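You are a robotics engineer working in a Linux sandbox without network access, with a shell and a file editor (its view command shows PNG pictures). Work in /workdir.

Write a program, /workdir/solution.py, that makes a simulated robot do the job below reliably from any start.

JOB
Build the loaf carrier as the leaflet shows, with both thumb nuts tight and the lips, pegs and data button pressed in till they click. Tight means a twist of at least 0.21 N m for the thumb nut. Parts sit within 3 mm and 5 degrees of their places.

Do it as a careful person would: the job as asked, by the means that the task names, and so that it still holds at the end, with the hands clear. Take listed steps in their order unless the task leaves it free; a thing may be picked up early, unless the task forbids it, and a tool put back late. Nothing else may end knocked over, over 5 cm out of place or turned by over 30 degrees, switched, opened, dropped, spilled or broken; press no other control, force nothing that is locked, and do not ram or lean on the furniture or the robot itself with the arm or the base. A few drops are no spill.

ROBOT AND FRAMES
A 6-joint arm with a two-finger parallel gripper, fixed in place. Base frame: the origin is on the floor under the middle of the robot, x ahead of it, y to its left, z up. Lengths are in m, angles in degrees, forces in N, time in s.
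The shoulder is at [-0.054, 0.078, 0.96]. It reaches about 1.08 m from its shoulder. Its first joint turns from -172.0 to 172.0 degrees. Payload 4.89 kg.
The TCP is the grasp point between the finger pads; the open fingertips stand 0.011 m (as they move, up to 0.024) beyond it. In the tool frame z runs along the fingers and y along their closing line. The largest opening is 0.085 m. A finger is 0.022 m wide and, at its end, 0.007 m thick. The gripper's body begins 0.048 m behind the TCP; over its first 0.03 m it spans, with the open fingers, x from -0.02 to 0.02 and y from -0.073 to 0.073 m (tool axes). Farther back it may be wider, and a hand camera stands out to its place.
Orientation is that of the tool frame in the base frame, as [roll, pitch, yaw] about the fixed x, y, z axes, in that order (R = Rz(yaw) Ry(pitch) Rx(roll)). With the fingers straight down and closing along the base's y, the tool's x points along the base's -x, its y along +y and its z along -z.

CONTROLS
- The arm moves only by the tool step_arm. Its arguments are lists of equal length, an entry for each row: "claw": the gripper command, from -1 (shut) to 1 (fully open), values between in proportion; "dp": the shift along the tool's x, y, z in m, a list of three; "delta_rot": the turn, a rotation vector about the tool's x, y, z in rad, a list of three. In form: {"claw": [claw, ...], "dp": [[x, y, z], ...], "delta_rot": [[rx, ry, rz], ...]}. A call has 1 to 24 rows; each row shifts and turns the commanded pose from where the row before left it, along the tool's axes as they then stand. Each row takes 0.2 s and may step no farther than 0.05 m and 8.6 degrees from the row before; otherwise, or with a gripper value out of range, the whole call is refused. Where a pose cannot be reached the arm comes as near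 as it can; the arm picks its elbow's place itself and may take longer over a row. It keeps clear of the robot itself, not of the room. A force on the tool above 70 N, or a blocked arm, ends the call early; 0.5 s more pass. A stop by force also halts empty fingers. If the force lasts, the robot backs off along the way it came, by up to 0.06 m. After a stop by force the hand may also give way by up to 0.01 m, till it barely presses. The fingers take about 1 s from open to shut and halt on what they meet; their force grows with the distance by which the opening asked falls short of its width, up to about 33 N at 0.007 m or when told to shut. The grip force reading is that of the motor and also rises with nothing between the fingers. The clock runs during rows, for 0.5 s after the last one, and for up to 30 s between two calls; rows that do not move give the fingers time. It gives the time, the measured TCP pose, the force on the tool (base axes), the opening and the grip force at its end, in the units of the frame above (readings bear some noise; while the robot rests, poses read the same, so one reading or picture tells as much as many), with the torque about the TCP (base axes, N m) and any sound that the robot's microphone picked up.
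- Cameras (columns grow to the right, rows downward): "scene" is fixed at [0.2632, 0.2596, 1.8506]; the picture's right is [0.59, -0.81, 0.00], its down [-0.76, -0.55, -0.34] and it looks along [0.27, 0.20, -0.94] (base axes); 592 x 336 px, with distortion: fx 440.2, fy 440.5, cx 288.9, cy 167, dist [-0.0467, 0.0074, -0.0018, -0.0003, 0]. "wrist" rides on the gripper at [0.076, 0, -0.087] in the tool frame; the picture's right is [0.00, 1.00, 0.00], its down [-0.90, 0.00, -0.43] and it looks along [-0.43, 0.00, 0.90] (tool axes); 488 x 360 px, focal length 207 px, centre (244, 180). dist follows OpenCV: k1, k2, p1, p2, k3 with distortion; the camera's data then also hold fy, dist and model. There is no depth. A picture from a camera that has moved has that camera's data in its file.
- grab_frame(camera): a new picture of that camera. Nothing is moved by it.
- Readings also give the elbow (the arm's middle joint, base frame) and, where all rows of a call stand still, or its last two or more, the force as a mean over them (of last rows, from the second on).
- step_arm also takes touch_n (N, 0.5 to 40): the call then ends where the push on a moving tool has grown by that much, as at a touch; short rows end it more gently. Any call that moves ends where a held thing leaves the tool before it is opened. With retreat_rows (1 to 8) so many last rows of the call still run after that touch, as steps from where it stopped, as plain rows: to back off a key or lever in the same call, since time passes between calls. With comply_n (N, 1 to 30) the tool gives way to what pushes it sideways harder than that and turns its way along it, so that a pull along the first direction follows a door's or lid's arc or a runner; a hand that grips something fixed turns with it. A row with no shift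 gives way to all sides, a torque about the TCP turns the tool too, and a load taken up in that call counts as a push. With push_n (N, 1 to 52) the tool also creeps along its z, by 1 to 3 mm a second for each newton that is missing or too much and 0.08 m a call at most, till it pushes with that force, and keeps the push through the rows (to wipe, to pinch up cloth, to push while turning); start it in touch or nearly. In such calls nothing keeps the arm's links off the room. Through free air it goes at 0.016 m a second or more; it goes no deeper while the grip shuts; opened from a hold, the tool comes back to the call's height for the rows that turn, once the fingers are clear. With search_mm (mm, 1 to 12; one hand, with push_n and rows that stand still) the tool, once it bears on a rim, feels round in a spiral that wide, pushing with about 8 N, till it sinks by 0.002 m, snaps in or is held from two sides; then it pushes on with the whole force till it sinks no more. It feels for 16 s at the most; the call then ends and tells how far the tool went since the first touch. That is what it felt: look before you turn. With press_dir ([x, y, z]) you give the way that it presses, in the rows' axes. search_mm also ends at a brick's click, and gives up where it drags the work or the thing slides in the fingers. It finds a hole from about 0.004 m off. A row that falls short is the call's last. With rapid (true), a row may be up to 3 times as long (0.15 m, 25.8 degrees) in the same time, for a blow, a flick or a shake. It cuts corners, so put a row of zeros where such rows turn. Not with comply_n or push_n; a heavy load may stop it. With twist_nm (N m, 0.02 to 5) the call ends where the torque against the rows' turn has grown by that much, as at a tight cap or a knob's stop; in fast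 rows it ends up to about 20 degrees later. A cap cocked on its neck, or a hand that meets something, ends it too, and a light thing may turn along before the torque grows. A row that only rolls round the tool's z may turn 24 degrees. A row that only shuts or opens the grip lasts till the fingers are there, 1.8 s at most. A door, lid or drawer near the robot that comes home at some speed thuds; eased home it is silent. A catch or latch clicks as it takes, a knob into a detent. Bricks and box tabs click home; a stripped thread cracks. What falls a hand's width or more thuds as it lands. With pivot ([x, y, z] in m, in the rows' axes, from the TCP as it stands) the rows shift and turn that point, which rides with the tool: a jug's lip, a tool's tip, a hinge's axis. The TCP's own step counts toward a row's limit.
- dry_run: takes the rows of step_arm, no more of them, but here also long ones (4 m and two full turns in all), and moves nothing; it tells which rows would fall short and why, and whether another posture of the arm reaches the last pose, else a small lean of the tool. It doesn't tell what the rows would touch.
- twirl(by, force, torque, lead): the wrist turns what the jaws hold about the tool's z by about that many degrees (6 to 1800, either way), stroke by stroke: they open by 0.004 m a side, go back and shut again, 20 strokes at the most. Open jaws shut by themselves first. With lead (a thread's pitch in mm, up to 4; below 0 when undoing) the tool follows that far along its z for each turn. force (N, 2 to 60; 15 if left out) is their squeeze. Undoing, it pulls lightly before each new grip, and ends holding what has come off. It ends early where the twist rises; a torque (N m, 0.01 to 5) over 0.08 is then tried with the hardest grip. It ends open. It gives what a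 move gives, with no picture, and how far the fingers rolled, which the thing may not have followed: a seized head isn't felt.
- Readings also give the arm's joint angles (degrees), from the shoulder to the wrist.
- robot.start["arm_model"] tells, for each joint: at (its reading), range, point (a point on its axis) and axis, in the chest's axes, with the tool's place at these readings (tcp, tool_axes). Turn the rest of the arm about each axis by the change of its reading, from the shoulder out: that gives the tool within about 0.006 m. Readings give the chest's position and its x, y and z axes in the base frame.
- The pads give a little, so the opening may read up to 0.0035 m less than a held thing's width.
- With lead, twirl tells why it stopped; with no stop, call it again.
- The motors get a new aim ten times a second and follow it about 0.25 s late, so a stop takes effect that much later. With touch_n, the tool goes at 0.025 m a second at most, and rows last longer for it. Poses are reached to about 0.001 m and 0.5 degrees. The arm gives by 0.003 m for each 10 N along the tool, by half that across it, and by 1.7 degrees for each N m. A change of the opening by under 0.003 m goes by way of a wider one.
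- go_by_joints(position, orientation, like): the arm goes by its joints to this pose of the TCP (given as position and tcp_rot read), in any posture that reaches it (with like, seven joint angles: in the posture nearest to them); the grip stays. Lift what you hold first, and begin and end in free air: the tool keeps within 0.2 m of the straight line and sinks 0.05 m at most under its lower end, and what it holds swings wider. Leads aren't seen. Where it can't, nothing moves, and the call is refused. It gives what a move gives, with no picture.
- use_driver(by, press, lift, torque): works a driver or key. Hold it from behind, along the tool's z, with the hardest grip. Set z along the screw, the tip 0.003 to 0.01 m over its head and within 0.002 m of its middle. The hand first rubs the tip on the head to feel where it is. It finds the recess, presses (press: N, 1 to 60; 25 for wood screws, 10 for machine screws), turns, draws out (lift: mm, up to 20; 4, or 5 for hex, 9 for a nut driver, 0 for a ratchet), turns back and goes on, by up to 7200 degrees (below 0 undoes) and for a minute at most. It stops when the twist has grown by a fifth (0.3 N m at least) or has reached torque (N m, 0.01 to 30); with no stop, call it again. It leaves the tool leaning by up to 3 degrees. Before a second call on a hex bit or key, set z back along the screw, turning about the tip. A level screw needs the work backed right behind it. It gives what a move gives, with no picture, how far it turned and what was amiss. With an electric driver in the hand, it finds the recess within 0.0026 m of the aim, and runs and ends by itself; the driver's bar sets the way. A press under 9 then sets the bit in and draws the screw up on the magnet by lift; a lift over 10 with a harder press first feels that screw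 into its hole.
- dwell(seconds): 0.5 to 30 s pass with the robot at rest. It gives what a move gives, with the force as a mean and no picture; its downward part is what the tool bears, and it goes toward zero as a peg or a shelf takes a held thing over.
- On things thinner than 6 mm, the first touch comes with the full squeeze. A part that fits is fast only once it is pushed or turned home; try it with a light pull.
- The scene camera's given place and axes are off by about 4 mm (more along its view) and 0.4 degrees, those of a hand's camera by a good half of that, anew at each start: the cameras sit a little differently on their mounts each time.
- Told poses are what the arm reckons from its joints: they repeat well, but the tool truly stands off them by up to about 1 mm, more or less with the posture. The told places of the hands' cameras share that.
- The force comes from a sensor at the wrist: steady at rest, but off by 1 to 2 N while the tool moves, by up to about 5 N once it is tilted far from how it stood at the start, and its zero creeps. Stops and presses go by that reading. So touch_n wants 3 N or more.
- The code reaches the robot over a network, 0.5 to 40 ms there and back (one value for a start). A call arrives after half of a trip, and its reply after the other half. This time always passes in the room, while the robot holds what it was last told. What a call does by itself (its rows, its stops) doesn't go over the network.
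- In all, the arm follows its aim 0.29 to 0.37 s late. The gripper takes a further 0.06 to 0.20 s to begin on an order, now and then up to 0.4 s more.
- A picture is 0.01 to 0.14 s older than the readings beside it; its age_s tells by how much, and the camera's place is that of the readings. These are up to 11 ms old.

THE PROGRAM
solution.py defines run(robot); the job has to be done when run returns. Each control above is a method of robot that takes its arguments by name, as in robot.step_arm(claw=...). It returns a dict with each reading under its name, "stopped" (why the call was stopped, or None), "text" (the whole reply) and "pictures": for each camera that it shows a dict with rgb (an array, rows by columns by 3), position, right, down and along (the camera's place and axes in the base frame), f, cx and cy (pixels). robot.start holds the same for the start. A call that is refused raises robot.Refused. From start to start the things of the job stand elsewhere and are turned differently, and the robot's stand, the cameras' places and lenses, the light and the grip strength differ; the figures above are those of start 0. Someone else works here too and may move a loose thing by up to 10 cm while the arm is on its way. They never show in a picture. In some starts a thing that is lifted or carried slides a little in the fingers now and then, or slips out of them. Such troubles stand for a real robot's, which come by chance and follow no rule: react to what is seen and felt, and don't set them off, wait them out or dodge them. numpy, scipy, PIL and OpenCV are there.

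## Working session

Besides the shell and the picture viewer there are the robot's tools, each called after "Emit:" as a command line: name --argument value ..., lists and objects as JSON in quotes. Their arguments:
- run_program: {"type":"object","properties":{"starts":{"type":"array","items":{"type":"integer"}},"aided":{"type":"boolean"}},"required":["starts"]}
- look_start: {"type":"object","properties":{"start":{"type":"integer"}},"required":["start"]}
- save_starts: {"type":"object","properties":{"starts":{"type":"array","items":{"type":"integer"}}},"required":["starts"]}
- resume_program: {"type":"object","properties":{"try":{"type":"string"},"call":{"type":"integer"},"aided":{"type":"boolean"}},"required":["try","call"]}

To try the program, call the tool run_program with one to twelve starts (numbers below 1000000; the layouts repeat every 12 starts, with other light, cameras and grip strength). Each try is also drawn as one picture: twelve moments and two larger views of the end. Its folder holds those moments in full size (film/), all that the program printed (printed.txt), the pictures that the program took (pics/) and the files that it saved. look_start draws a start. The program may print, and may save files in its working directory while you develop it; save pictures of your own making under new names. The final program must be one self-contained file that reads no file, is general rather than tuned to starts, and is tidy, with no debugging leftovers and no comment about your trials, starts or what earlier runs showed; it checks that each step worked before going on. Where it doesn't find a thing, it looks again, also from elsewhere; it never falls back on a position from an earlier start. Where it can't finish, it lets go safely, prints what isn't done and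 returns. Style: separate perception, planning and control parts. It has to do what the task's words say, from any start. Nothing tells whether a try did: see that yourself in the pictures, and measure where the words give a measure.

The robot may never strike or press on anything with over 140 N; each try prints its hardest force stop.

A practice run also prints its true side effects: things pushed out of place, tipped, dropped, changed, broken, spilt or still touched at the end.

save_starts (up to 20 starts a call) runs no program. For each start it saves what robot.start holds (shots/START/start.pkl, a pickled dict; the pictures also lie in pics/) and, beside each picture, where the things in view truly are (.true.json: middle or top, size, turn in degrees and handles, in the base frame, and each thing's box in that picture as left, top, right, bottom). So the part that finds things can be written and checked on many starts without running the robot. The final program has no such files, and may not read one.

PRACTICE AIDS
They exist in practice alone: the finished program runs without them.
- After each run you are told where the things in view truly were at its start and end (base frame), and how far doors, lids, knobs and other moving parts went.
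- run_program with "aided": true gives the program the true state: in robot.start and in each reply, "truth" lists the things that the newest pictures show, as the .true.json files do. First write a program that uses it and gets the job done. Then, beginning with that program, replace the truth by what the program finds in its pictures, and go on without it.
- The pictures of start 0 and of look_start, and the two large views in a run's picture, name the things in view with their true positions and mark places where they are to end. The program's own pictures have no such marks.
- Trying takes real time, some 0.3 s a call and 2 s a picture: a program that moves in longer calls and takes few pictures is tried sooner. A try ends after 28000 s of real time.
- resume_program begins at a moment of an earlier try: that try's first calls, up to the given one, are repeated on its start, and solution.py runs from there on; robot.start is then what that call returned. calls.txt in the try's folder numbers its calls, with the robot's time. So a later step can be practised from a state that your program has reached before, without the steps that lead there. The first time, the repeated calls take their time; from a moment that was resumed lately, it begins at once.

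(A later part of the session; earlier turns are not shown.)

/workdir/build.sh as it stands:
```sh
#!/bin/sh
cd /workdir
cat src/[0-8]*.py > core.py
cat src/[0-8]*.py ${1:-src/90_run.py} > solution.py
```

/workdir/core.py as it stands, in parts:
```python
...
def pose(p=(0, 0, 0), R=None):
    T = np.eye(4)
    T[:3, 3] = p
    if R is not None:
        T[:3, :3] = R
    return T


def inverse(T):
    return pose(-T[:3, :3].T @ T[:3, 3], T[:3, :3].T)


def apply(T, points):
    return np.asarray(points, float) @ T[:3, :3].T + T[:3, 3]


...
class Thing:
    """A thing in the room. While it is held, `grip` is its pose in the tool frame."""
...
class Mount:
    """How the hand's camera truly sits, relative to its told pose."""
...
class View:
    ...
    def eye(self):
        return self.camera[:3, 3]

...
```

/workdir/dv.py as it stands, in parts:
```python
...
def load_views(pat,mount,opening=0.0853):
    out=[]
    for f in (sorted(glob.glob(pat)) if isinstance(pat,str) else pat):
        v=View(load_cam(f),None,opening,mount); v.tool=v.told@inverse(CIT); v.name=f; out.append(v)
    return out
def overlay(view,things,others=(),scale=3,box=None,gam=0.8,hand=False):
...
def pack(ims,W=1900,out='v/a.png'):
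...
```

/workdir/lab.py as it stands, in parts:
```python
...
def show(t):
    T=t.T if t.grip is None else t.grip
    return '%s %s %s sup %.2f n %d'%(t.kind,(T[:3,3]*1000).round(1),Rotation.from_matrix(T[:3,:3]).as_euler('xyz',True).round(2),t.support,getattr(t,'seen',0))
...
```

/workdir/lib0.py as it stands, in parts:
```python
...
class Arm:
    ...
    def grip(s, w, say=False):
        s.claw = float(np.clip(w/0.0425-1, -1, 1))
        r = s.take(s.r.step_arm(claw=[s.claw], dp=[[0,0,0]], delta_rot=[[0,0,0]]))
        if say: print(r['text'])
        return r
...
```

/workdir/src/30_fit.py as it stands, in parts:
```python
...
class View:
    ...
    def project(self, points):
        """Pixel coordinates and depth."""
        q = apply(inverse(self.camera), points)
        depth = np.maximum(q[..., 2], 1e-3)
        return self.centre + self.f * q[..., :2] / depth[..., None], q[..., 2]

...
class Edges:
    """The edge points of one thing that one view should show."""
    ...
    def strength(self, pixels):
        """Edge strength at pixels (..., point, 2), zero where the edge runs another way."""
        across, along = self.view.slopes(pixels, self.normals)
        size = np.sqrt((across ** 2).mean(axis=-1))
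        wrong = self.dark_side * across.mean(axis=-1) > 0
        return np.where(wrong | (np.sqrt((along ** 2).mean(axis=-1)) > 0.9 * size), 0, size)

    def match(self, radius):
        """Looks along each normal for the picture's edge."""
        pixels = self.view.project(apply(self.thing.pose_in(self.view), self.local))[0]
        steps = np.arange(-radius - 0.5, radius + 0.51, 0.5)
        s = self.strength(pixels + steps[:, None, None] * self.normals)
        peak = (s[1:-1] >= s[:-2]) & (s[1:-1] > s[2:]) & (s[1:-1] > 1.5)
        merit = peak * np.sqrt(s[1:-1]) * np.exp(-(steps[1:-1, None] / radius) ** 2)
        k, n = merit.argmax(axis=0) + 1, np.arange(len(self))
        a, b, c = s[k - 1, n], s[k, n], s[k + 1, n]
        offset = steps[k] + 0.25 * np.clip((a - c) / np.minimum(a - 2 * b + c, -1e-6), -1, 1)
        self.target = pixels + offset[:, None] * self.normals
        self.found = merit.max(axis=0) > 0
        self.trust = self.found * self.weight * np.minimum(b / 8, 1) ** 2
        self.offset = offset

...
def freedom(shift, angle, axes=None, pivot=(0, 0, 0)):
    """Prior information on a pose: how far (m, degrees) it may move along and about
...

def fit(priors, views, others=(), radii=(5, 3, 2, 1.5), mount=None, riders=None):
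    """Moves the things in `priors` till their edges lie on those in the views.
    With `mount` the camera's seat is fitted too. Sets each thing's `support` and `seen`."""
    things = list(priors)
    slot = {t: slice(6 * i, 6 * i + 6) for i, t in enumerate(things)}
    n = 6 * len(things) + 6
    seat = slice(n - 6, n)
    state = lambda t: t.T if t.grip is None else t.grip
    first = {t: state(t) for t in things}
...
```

```bash
cd /workdir && for d in runs/005_* runs/004* runs/006* runs/007*; do echo $d $(stat -c %y $d/solution.py | cut -c12-19) $(stat -c %y $d/printed.txt | cut -c12-19) $(tail -1 $d/calls.txt); done; ls -l --time-style=full-iso runs/008_start7/pics | awk '{print $7,$9}' | grep png | sed -n '1p;2p;3p;10p;20p;$p'; stat -c %y e1.py
```

```text
runs/005_start0 09:36:25 09:36:26 36 37.1 s grab_frame
runs/005_start1 09:36:27 09:36:28 36 38.0 s grab_frame
runs/005_start10 09:36:22 09:36:23 36 38.9 s grab_frame
runs/005_start11 09:37:00 09:37:00 36 36.2 s grab_frame
runs/005_start2 09:37:34 09:37:35 36 38.6 s grab_frame
runs/005_start3 09:36:59 09:37:00 36 43.2 s grab_frame
runs/005_start4 09:37:33 09:37:34 36 37.4 s grab_frame
runs/005_start5 09:37:31 09:37:31 36 38.8 s grab_frame
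runs/005_start6 09:38:43 09:38:43 36 40.2 s grab_frame
runs/005_start7 09:36:55 09:36:56 36 36.9 s grab_frame
runs/005_start8 09:36:59 09:36:59 36 40.3 s grab_frame
runs/005_start9 09:36:26 09:36:26 36 39.1 s grab_frame
runs/004_start6 09:34:49 09:35:38 36 40.2 s grab_frame
runs/006_start9 09:40:26 09:43:04 114 151.3 s grab_frame
runs/007_start7 10:19:23 10:24:59 153 235.5 s grab_frame
00:00:00.000000000 183_wrist.png
00:00:00.000000000 187_wrist.png
00:00:00.000000000 202_wrist.png
00:00:00.000000000 244_wrist.png
00:00:00.000000000 321_wrist.png
00:00:00.000000000 374_wrist.png
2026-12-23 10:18:15.909338200 +0000
```

Emit:
resume_program --try "008_start7" --call 330

```text
start 7: the program ran to its end; ended at 816 s after 212 calls; force stops 0; side effects: none; picture: runs/009_start7/film.png
truly, at the start (base frame, m): carrier floor middle [0.65, 0.375, 0.819], turned -90.0 degrees; end plate middle [0.66, 0.76, 0.802], turned -90.0 degrees; divider middle [0.49, 0.76, 0.787], turned -90.0 degrees; end plate middle [0.66, 0.68, 0.802], turned -90.0 degrees; divider middle [0.49, 0.68, 0.787], turned -90.0 degrees; fence rod middle [0.615, 0.088, 0.814], turned -90.0 degrees; fence rod middle [0.615, 0.03, 0.814], turned -90.0 degrees; fence rod middle [0.615, -0.028, 0.814], turned -90.0 degrees; fence rod middle [0.675, 0.088, 0.814], turned -90.0 degrees; fence rod middle [0.675, 0.03, 0.814], turned -90.0 degrees; fence rod middle [0.675, -0.028, 0.814], turned -90.0 degrees; top rail middle [0.455, 0.375, 0.756], turned -90.0 degrees; lip strip middle [0.532, 0.447, 0.748], turned 74.0 degrees; lip strip middle [0.406, 0.475, 0.748], turned 85.0 degrees; lip strip middle [0.529, -0.128, 0.748], turned 176.0 degrees; thumb nut middle [0.716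, 0.06, 0.749], turned 133.0 degrees
truly, at the end (base frame, m): carrier floor middle [0.649, 0.375, 0.819], turned -90.0 degrees; end plate middle [0.648, 0.18, 0.815], turned -90.0 degrees; divider middle [0.645, 0.311, 0.788], turned -90.0 degrees; end plate middle [0.65, 0.571, 0.815], turned -91.0 degrees; divider middle [0.646, 0.439, 0.788], turned -90.0 degrees; fence rod middle [0.634, 0.539, 0.773], turned -96.0 degrees; fence rod middle [0.63, 0.469, 0.773], turned -98.0 degrees; fence rod middle [0.695, 0.407, 0.815], turned -89.0 degrees; fence rod middle [0.632, 0.328, 0.763], turned -77.0 degrees; fence rod middle [0.695, 0.279, 0.815], turned -92.0 degrees; top rail middle [0.694, 0.376, 0.889], turned -90.0 degrees; lip strip middle [0.592, 0.375, 0.765], turned 90.0 degrees; lip strip middle [0.593, 0.503, 0.765], turned 90.0 degrees; lip strip middle [0.592, 0.247, 0.765], turned -90.0 degrees; thumb nut middle [0.716, 0.06, 0.749], turned 133.0 degrees; lifting peg middle [0.506, 0.204, 0.758], turned -58.0 degrees
70.1] [179.5, 0.0, -90.0] F [-0.1 -0.1 -0.3] T [0.04, -0.03, 0.0] w56.4 g0.1
shut       t780.6 [454.6 374.4 770.2] [179.5, 0.0, -90.0] F [-0.3  0.  -0. ] T [0.08, 0.1, -0.04] w40.0 g32.8
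shut       t781.9 [454.7 374.4 770.2] [179.5, 0.0, -90.0] F [-0.6  0.2  0.3] T [0.06, 0.1, -0.04] w40.0 g32.5
lifted     t784.9 [454.6 374.4 820.1] [179.5, 0.0, -90.0] F [ 0.   0.  -4.2] T [0.01, 0.05, -0.01] w40.0 g33.1
was   rail [ 0.   0.3 18.8] [ 1.7998e+02 -3.0000e-02 -8.9970e+01] sup 0.92 n 186
hand  rail [ 1.2  0.1 19.1] [-1.7997e+02 -2.0000e-02 -8.9940e+01] sup 0.81 n 127
was   rail [ 1.2  0.1 19.1] [-1.7997e+02 -2.0000e-02 -8.9940e+01] sup 0.81 n 127
hand  rail [ 0.7  0.1 19.3] [179.71   0.   -89.94] sup 0.69 n 127
refit floor [648.  375.1 755.6] [-0.01  0.14 -0.15] sup 0.88 n 16
over       t793.3 [693.7 375.7 918.8] [-179.8, 0.2, -90.4] F [-0.1 -0.1 -3.7] T [0.01, 0.02, 0.01] w40.0 g32.7
err [ 0.0008 -0.     -0.    ] 0.4709752429772645
dn 26.0    t794.8 [693.7 375.6 916.8] [-179.9, 0.2, -90.4] F [ 0.1 -0.3 -3.5] T [-0.01, 0.02, 0.02] w40.0 g32.8
dn 24.1    t796.3 [693.8 375.5 914.9] [-179.8, 0.0, -90.4] F [ 0.2 -0.2 -2.9] T [-0.1, 0.09, 0.01] w40.0 g32.7
dn 22.2    t797.8 [693.8 375.5 913. ] [180.0, 0.1, -90.5] F [ 0.1 -0.  -1.3] T [-0.28, 0.03, 0.01] w40.0 g32.5
dn 20.2    t799.3 [693.7 375.5 911. ] [180.0, 0.0, -90.4] F [ 0.1  0.2 -2.2] T [-0.27, 0.04, 0.02] w40.0 g32.3
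dn 18.0    t800.8 [693.7 375.2 908.8] [180.0, 0.0, -90.4] F [-0.2  0.3 -2.3] T [-0.28, -0.01, 0.01] w40.0 g32.7
dn 16.6    t802.3 [693.7 375.2 907.4] [180.0, 0.0, -90.4] F [ 0.4  0.5 -2.2] T [-0.32, 0.05, 0.03] w40.0 g32.8
dn 16.6    t803.8 [693.7 375.2 907.4] [-179.9, 0.0, -90.4] F [-0.5  0.2  2.8] T [-0.32, 0.11, 0.01] w40.0 g33.1
dn 16.5    t805.2 [693.7 375.2 907.3] [-179.8, 0.1, -90.4] F [-1.6 -0.3  6.6] T [-0.27, 0.06, 0.01] w40.0 g32.8
dn 16.5    t806.7 [693.8 375.2 907.3] [-179.7, 0.2, -90.4] F [-2.5 -0.7 10.6] T [-0.28, 0.03, 0.0] w40.0 g32.6
dn 11.8    t808.2 [694.4 375.1 902.6] [-179.8, 0.2, -90.5] F [-0.7 -0.5  9.2] T [-0.23, 0.04, -0.02] w40.0 g32.4
dn 11.8    t809.7 [694.4 375.1 902.6] [-179.9, 0.2, -90.5] F [-1.8 -0.5 10. ] T [-0.21, 0.08, -0.02] w40.0 g32.3
dn 11.8    t811.2 [694.5 375.1 902.6] [-179.8, 0.2, -90.5] F [-2.6 -0.8 13.8] T [-0.23, 0.11, -0.03] w40.0 g32.5
opened     t813.4 [694.4 375.1 902.7] [180.0, 0.3, -90.5] F [ 0.1 -0.  -0.9] T [0.02, 0.04, 0.01] w52.4 g0.1
after rail [694.3 375.  877.1] [-3.42 -0.16 -0.55] sup 0.57 n 186 | off [ 0.  -0.   5.6] [-3.4 -0.3 -0.4]
```

```bash
cd /workdir; cut -c1-150 runs/009_start7/printed.txt | head -100 | grep -v -e '^shut' -e '^was' -e '^above' -e '^resync' -e 'refit floor' | sed 's/ g3[0-9.]*//; s/ T \[[^]]*\]//'; ls runs/009_start7/pics | grep png | tr '\n' ' '
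```

```text
refit rod [613.7  87.8 755.6] [ 0.01 -0.    0.41] sup 0.94 n 110
at         t518.9 [613.4  88.  866. ] [-179.9, -0.3, -179.9] F [ 0.4 -0.5 -0.3] w28.4 g0.0
lifted     t524.2 [613.7  88.1 896.6] [-179.9, -0.2, -179.9] F [ 0.4 -0.6 -1. ] w12.0
hand  rod [-3.000e-01  1.000e-01  1.108e+02] [-179.96    0.24  179.69] sup 0.96 n 80
hand  rod [1.100e+00 1.000e-01 1.109e+02] [-179.98   -0.58  179.69] sup 0.80 n 80
over       t533.8 [695.3 534.  879.7] [-179.8, 0.4, 179.1] F [ 0.1 -0.2 -0. ] w12.0
err [0.0001 0.0003 0.0003] 0.3579338193450964
dn 10.8    t535.5 [696.  534.5 877.8] [-179.8, 0.4, 179.1] F [-0.2 -0.5  3.2] w12.0
dn 10.7    t537.2 [696.1 534.6 877.7] [-179.8, 0.5, 179.1] F [-1.  -1.  10.3] w12.0
dn 10.6    t538.9 [696.  534.7 877.6] [-180.0, 1.0, 179.1] F [-1.1 -1.4 17.2] w12.0
opened     t540.6 [696.4 533.2 878.4] [179.7, 1.0, 179.1] F [-0.1 -3.6  2.5] w23.9 g0.1
after rod [696.5 530.2 756.3] [-2.88  0.46 -0.3 ] sup 0.25 n 107 | off [ 1.2 -4.2  0.3] [-2.9  0.3  0. ]
refit rod [613.3  29.9 756. ] [ 0.01 -0.01 -0.21] sup 0.95 n 108
at         t563.2 [612.8  29.9 866.4] [179.9, -0.1, -179.8] F [ 0.2 -0.9 -0.2] w27.6 g0.1
lifted     t568.5 [612.7  30.  896.1] [179.9, -0.1, -179.8] F [ 0.2 -0.6 -0.8] w12.0
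hand  rod [ -0.4  -0.  110.7] [ 179.95    0.25 -179.59] sup 0.93 n 80
hand  rod [-1.000e-01 -0.000e+00  1.109e+02] [ 1.7995e+02  2.0000e-02 -1.7959e+02] sup 0.68 n 80
over       t578.1 [695.8 470.6 879.8] [179.6, 0.1, -179.8] F [ 0.4 -0.5 -0.6] w12.0
err [-0.0006 -0.0001  0.    ] 0.4238055841645118
dn 11.5    t579.8 [695.7 470.8 878.3] [179.6, 0.1, -179.8] F [-0.3 -0.9  4.5] w12.0
dn 11.4    t581.5 [695.8 470.9 878.2] [179.6, 0.2, -179.8] F [-0.6 -1.2 11.1] w12.0
dn 11.2    t583.2 [696.5 471.2 878. ] [179.5, 0.4, -179.8] F [-1.1 -1.4 17.9] w12.0
opened     t584.9 [696.6 471.1 877.2] [179.5, 0.5, -179.8] F [ 0.1 -0.5  0.4] w24.4 g0.0
after rod [696.1 469.4 755.6] [-0.66 -1.54 -0.25] sup 0.18 n 104 | off [ 1.1 -1.2 -0.4] [-0.7 -1.7 -0. ]
refit rod [613.3 -27.8 755.8] [ 0.02 -0.01 -0.9 ] sup 0.97 n 107
at         t607.4 [613.1 -27.3 866.5] [-179.8, 0.3, 179.4] F [ 0.2 -0.4  0. ] w27.6 g0.0
lifted     t612.6 [613.1 -27.5 896.1] [-179.7, -0.2, 179.4] F [-0.  -0.6 -0.8] w12.0
hand  rod [-5.000e-01  1.000e-01  1.109e+02] [-179.95    0.26 -179.7 ] sup 0.93 n 80
hand  rod [ -1.1   0.3 111.1] [-179.88    0.55 -179.7 ] sup 0.75 n 80
over       t622.2 [694.4 407.6 880. ] [-180.0, -0.8, 179.8] F [ 0.3 -0.7 -0.6] w12.0
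err [ 0.0003 -0.0007  0.0004] 0.28630601415576
dn 9.6     t624.0 [694.3 407.4 877. ] [-180.0, -0.8, 179.8] F [ 0.4 -0.8 -0.5] w12.0
dn 5.5     t625.7 [694.5 407.3 872.9] [-179.9, -0.7, 179.8] F [ 1.  -1.  -0.3] w12.0
dn 1.7     t627.4 [694.6 407.1 869.1] [-179.9, -0.7, 179.8] F [ 0.6 -0.9 -0.8] w12.0
dn -0.2    t628.9 [694.6 407.1 867.2] [180.0, -0.7, 179.8] F [ 0.3 -1.2  2.2] w12.0
opened     t629.9 [694.6 407.1 865.3] [180.0, -0.7, 179.8] F [ 0.4 -0.8  0.3] w24.4 g0.1
after rod [697.1 407.2 755. ] [-0.02 -1.02 -0.27] sup 0.75 n 100 | off [ 2.5  0.2 -1.3] [-0.  -1.1  0. ]
refit rod [673.5  87.9 755.3] [ 0.01 -0.   -0.93] sup 0.92 n 108
at         t651.7 [673.1  88.4 865.8] [-179.9, 0.3, 178.8] F [ 0.7 -0.6 -0.1] w27.6 g0.0
lifted     t657.0 [673.1  87.6 895.8] [-179.9, 0.3, 178.8] F [ 0.6 -0.4 -1. ] w12.0
hand  rod [  0.4   0.3 111.1] [-179.87   -0.41  179.73] sup 0.87 n 80
hand  rod [  1.6   0.3 111.2] [-179.86   -1.1   179.73] sup 0.72 n 80
over       t666.0 [694.7 343.3 879.5] [180.0, 1.2, 179.3] F [ 0.5 -0.3 -0.6] w12.0
err [-0.0006 -0.0007  0.0005] 0.30518659543985416
dn 10.7    t667.7 [694.8 343.1 877.7] [180.0, 1.2, 179.3] F [-0.4 -0.5  3.9] w12.0
dn 10.7    t669.4 [695.1 343.3 877.7] [180.0, 1.3, 179.3] F [-1.2 -0.9 11.6] w12.0
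dn 10.6    t671.1 [695.2 343.3 877.6] [179.9, 1.6, 179.3] F [-1.4 -0.8 18.8] w12.0
opened     t673.2 [695.2 343.3 877.7] [179.9, 1.6, 179.3] F [ 0.2 -0.2 -0.2] w24.4 g0.0
after rod [693.3 341.8 757.3] [-0.29  1.33 -0.26] sup 0.34 n 114 | off [-1.1 -0.8  1.6] [-0.3  1.2 -0. ]
refit rod [673.7  29.6 755.4] [-0.   -0.    1.43] sup 0.89 n 108
at         t694.8 [674.   29.9 865. ] [179.8, -0.2, -178.1] F [ 0.  -0.1 -0. ] w27.6 g0.1
lifted     t700.0 [673.9  29.8 895.6] [-179.7, -0.1, -178.1] F [ 0.4  0.1 -0.8] w12.0
hand  rod [  0.8   0.4 109.9] [-1.7979e+02 -3.0000e-02 -1.7953e+02] sup 0.90 n 80
hand  rod [-1.000e-01  2.000e-01  1.101e+02] [-179.89    0.31 -179.53] sup 0.89 n 80
over       t708.8 [695.1 278.3 879.4] [179.9, -0.2, 179.9] F [ 0.5 -0.4 -0.9] w12.0
err [-0.0003  0.0004 -0.0004] 0.4801935010730834
dn 9.9     t710.5 [695.4 278.5 875.9] [179.9, -0.2, 179.9] F [ 0.1  0.1 -0.5] w12.0
dn 5.8     t712.2 [695.  278.2 871.8] [180.0, -0.3, 179.9] F [-0.5 -0.3 -0.4] w12.0
dn 1.7     t713.9 [694.9 278.6 867.7] [179.9, -0.2, 179.9] F [ 0.2 -0.2 -0.6] w12.0
dn 0.1     t715.4 [694.8 278.3 866.1] [179.9, -0.2, 179.9] F [ 0.1 -0.1  2.6] w12.0
opened     t716.7 [694.6 278.3 864.1] [179.9, -0.2, 179.9] F [ 0.4 -0.1  0.6] w24.4 g0.1
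after rod [696.2 278.5 755.6] [-0.13 -0.65 -0.21] sup 0.87 n 103 | off [ 2.2 -0.1 -0.3] [-0.1 -0.8 -0. ]
refit rod [673.4 -28.2 755.7] [ 0.01 -0.01 -1.56] sup 0.97 n 108
at         t738.3 [673.5 -27.9 866.3] [179.9, 0.2, 178.5] F [ 0.3  0.2 -0.2] w27.6 g0.1
lifted     t743.7 [673.5 -27.8 896.3] [179.7, -0.2, 178.1] F [ 0.2 -0.2 -1.3] w12.0
hand  rod [-1.00e-01 -2.00e-01  1.11e+02] [179.81   0.27 179.66] sup 0.91 n 80
375_wrist.png 379_wrist.png 393_wrist.png 395_wrist.png 400_wrist.png 406_wrist.png 409_wrist.png 424_wrist.png 426_wrist.png 430_wrist.png 436_wrist.png 440_wrist.png 454_wrist.png 456_wrist.png 460_wrist.png 468_wrist.png 471_wrist.png 485_wrist.png 488_wrist.png 492_wrist.png 498_wrist.png 501_wrist.png 516_wrist.png 518_wrist.png 522_wrist.png 529_wrist.png 532_wrist.png 547_wrist.png 549_wrist.png 553_wrist.png 559_wrist.png 562_wrist.png 574_wrist.png 576_wrist.png 580_wrist.png 593_wrist.png 597_wrist.png 
```

```bash
cd /workdir && cat > t4.py <<'E'
from dv import *
import pickle
W,err,aim,claw=pickle.load(open('runs/008_start7/ends.pkl','rb'))
m=Mount(); m.error=err
ims=[]
for n in (379,393,409,424):
    v=load_views('runs/009_start7/pics/%d_wrist.png'%n,m,0.012)[0]
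    t=Thing('rod',np.eye(4)); t.grip=pose((-0.0003,0,0.1108),Rotation.from_euler('xyz',(180,0.24,180),degrees=True).as_matrix())
    ims.append(overlay(v,[t],scale=6,box=(205,110,283,250)))
for n in (379,393,409,424):
    v=load_views('runs/009_start7/pics/%d_wrist.png'%n,m,0.012)[0]
    ims.append(overlay(v,[],scale=6,box=(205,110,283,250)))
pack(ims)
E
python t4.py
```

```text
(no output)
```

View /workdir/v/a.png

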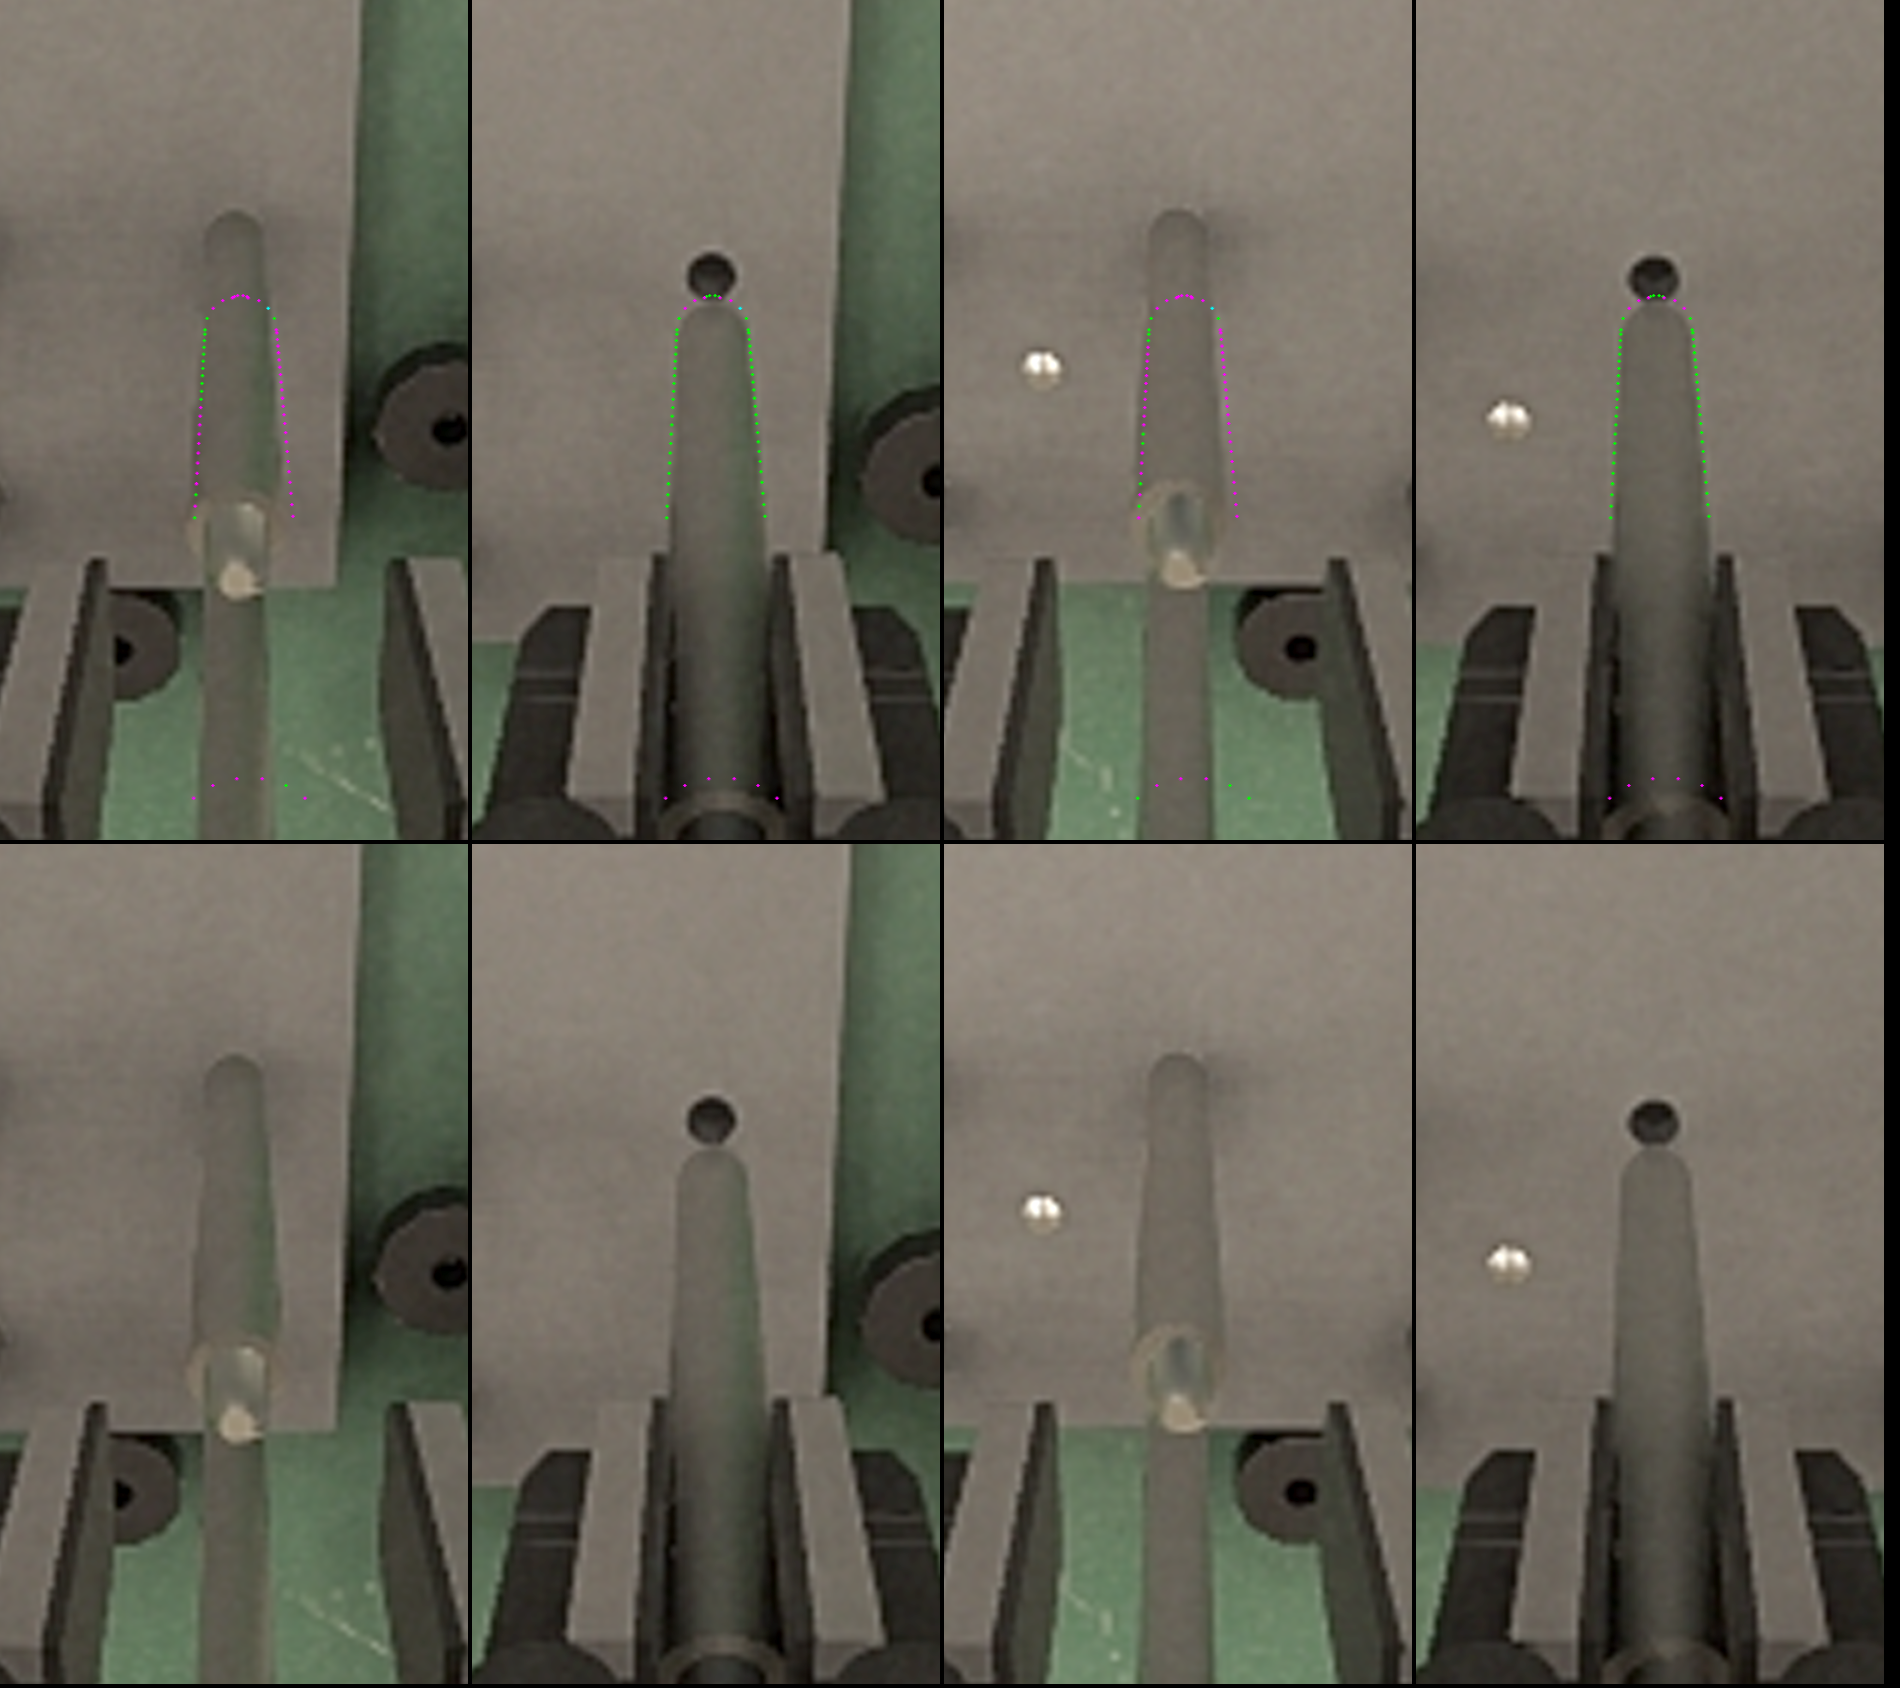

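```bash
cd /workdir && python - <<'E'
s=open('src/30_fit.py').read()
s=s.replace('''    def match(self, radius):''','''    def scores(self, poses):
        """For each pose of the thing, how many of the points lie on edges of the picture."""
        points = self.local @ poses[:, :3, :3].transpose(0, 2, 1) + poses[:, None, :3, 3]
        s = self.strength(self.view.project(points)[0])
        return (np.maximum(s - 0.8, 0) / (s + 2.5)) @ self.weight

    def match(self, radius):''')
s=s.replace(", mount=None, riders=None):",", mount=None):")
s+='''

def grid(*spans):
    """All combinations of offsets, from (reach, step) for each of the six coordinates."""
    ticks = [np.arange(-round(reach / step), round(reach / step) + 1) * step if reach else [0.0]
             for reach, step in spans]
    return np.array(list(itertools.product(*ticks)))


def motions(offsets, pivot):
    """Rigid motions about a pivot, from rows of shifts (m) and rotation vectors (degrees)."""
    M = np.tile(np.eye(4), (len(offsets), 1, 1))
    M[:, :3, :3] = Rotation.from_rotvec(np.radians(offsets[:, 3:])).as_matrix()
    M[:, :3, 3] = pivot + offsets[:, :3] - M[:, :3, :3] @ pivot
    return M


def sweep(thing, views, others, moves, penalty=0.0):
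    """Tries all the moves on a thing (in the tool frame if it is held) and keeps the best."""
    total, count = np.zeros(len(moves)), 0.0
    for view in views:
        edges = Edges(thing, view, others)
        if len(edges):
            poses = moves @ thing.T if thing.grip is None else view.tool @ moves @ thing.grip
            total += np.concatenate([edges.scores(part) for part in
                                     np.array_split(poses, len(poses) * len(edges) // 200000 + 1)])
            count += edges.weight.sum()
    best = np.argmax(total - penalty)
    if thing.grip is None:
        thing.T = moves[best] @ thing.T
    else:
        thing.grip = moves[best] @ thing.grip
    return total[best] / max(count, 1.0)


'''
open('src/30_fit.py','w').write(s)
E
./build.sh /dev/null; cat > t4.py <<'E'
from dv import *
import pickle,time
W,err,aim,claw=pickle.load(open('runs/008_start7/ends.pkl','rb'))
m=Mount(); m.error=err
ims=[]
for n in (393,395,400,424,426,430,454,456,460,485,488,492):
    v=load_views('runs/009_start7/pics/%d_wrist.png'%n,m,0.012)[0]
    t=Thing('rod',np.eye(4)); t.grip=pose((-0.0003,0,0.1108),Rotation.from_euler('xyz',(180,0.24,180),degrees=True).as_matrix())
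    o=grid((0.003,0.0005),(0,1),(0.001,0.0005),(0,1),(2,0.3),(0,1)); t0=time.time()
    sc=sweep(t,[v],[],motions(o,np.array((0,0,0.012))),((o/(0.002,1,0.001,1,1.5,1))**2).sum(1)*0.3)
    a=show(t)
    fit({t:freedom((0.001,0.0005,0.0005),(0.3,1,0.3),axes=t.grip[:3,:3].T,pivot=apply(inverse(t.grip),(0,0,0.012)))},[v],radii=(1.5,1.2))
    print(n,'%.2f'%sc,show(t),'%.2f'%(time.time()-t0))
    if n<450: ims.append(overlay(v,[t],scale=6,box=(218,130,270,250)))
pack(ims)
E
sed -i '1a np.set_printoptions(suppress=True,linewidth=200)' dv.py; sed -i '1a np.set_printoptions(suppress=True,linewidth=200)' lab.py; python t4.py
```

```text
393 0.75 rod [ -1.4   0.1 111.5] [179.98  -0.21 180.  ] sup 0.97 n 79 0.04
395 0.66 rod [ -0.    0.1 111.9] [179.98  -1.03 180.  ] sup 0.80 n 79 0.03
400 0.66 rod [ -1.4   0.3 112. ] [-179.89   -0.4   180.  ] sup 0.76 n 79 0.03
424 0.73 rod [ -1.6  -0.1 111.4] [179.91  -0.17 180.  ] sup 0.95 n 79 0.03
426 0.61 rod [  0.1  -0.1 111.8] [179.89  -1.18 180.  ] sup 0.68 n 79 0.03
430 0.63 rod [ -1.4  -0.1 111.8] [179.89  -0.59 180.  ] sup 0.65 n 79 0.03
454 0.78 rod [ -1.7  -0.  112. ] [179.92  -0.32 180.  ] sup 0.97 n 79 0.03
456 0.61 rod [ -2.3   0.3 111.4] [-179.89    0.28  180.  ] sup 0.77 n 79 0.03
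460 0.59 rod [ -2.    0.2 111.9] [-179.93   -0.1   180.  ] sup 0.74 n 79 0.03
485 0.69 rod [ -0.6   0.2 111. ] [-179.92   -0.54  180.  ] sup 0.91 n 79 0.03
488 0.58 rod [ -1.3   0.2 110.9] [-179.95   -0.22  180.  ] sup 0.76 n 79 0.03
492 0.56 rod [  0.5   0.  110.9] [179.95  -1.06 180.  ] sup 0.73 n 79 0.03
```

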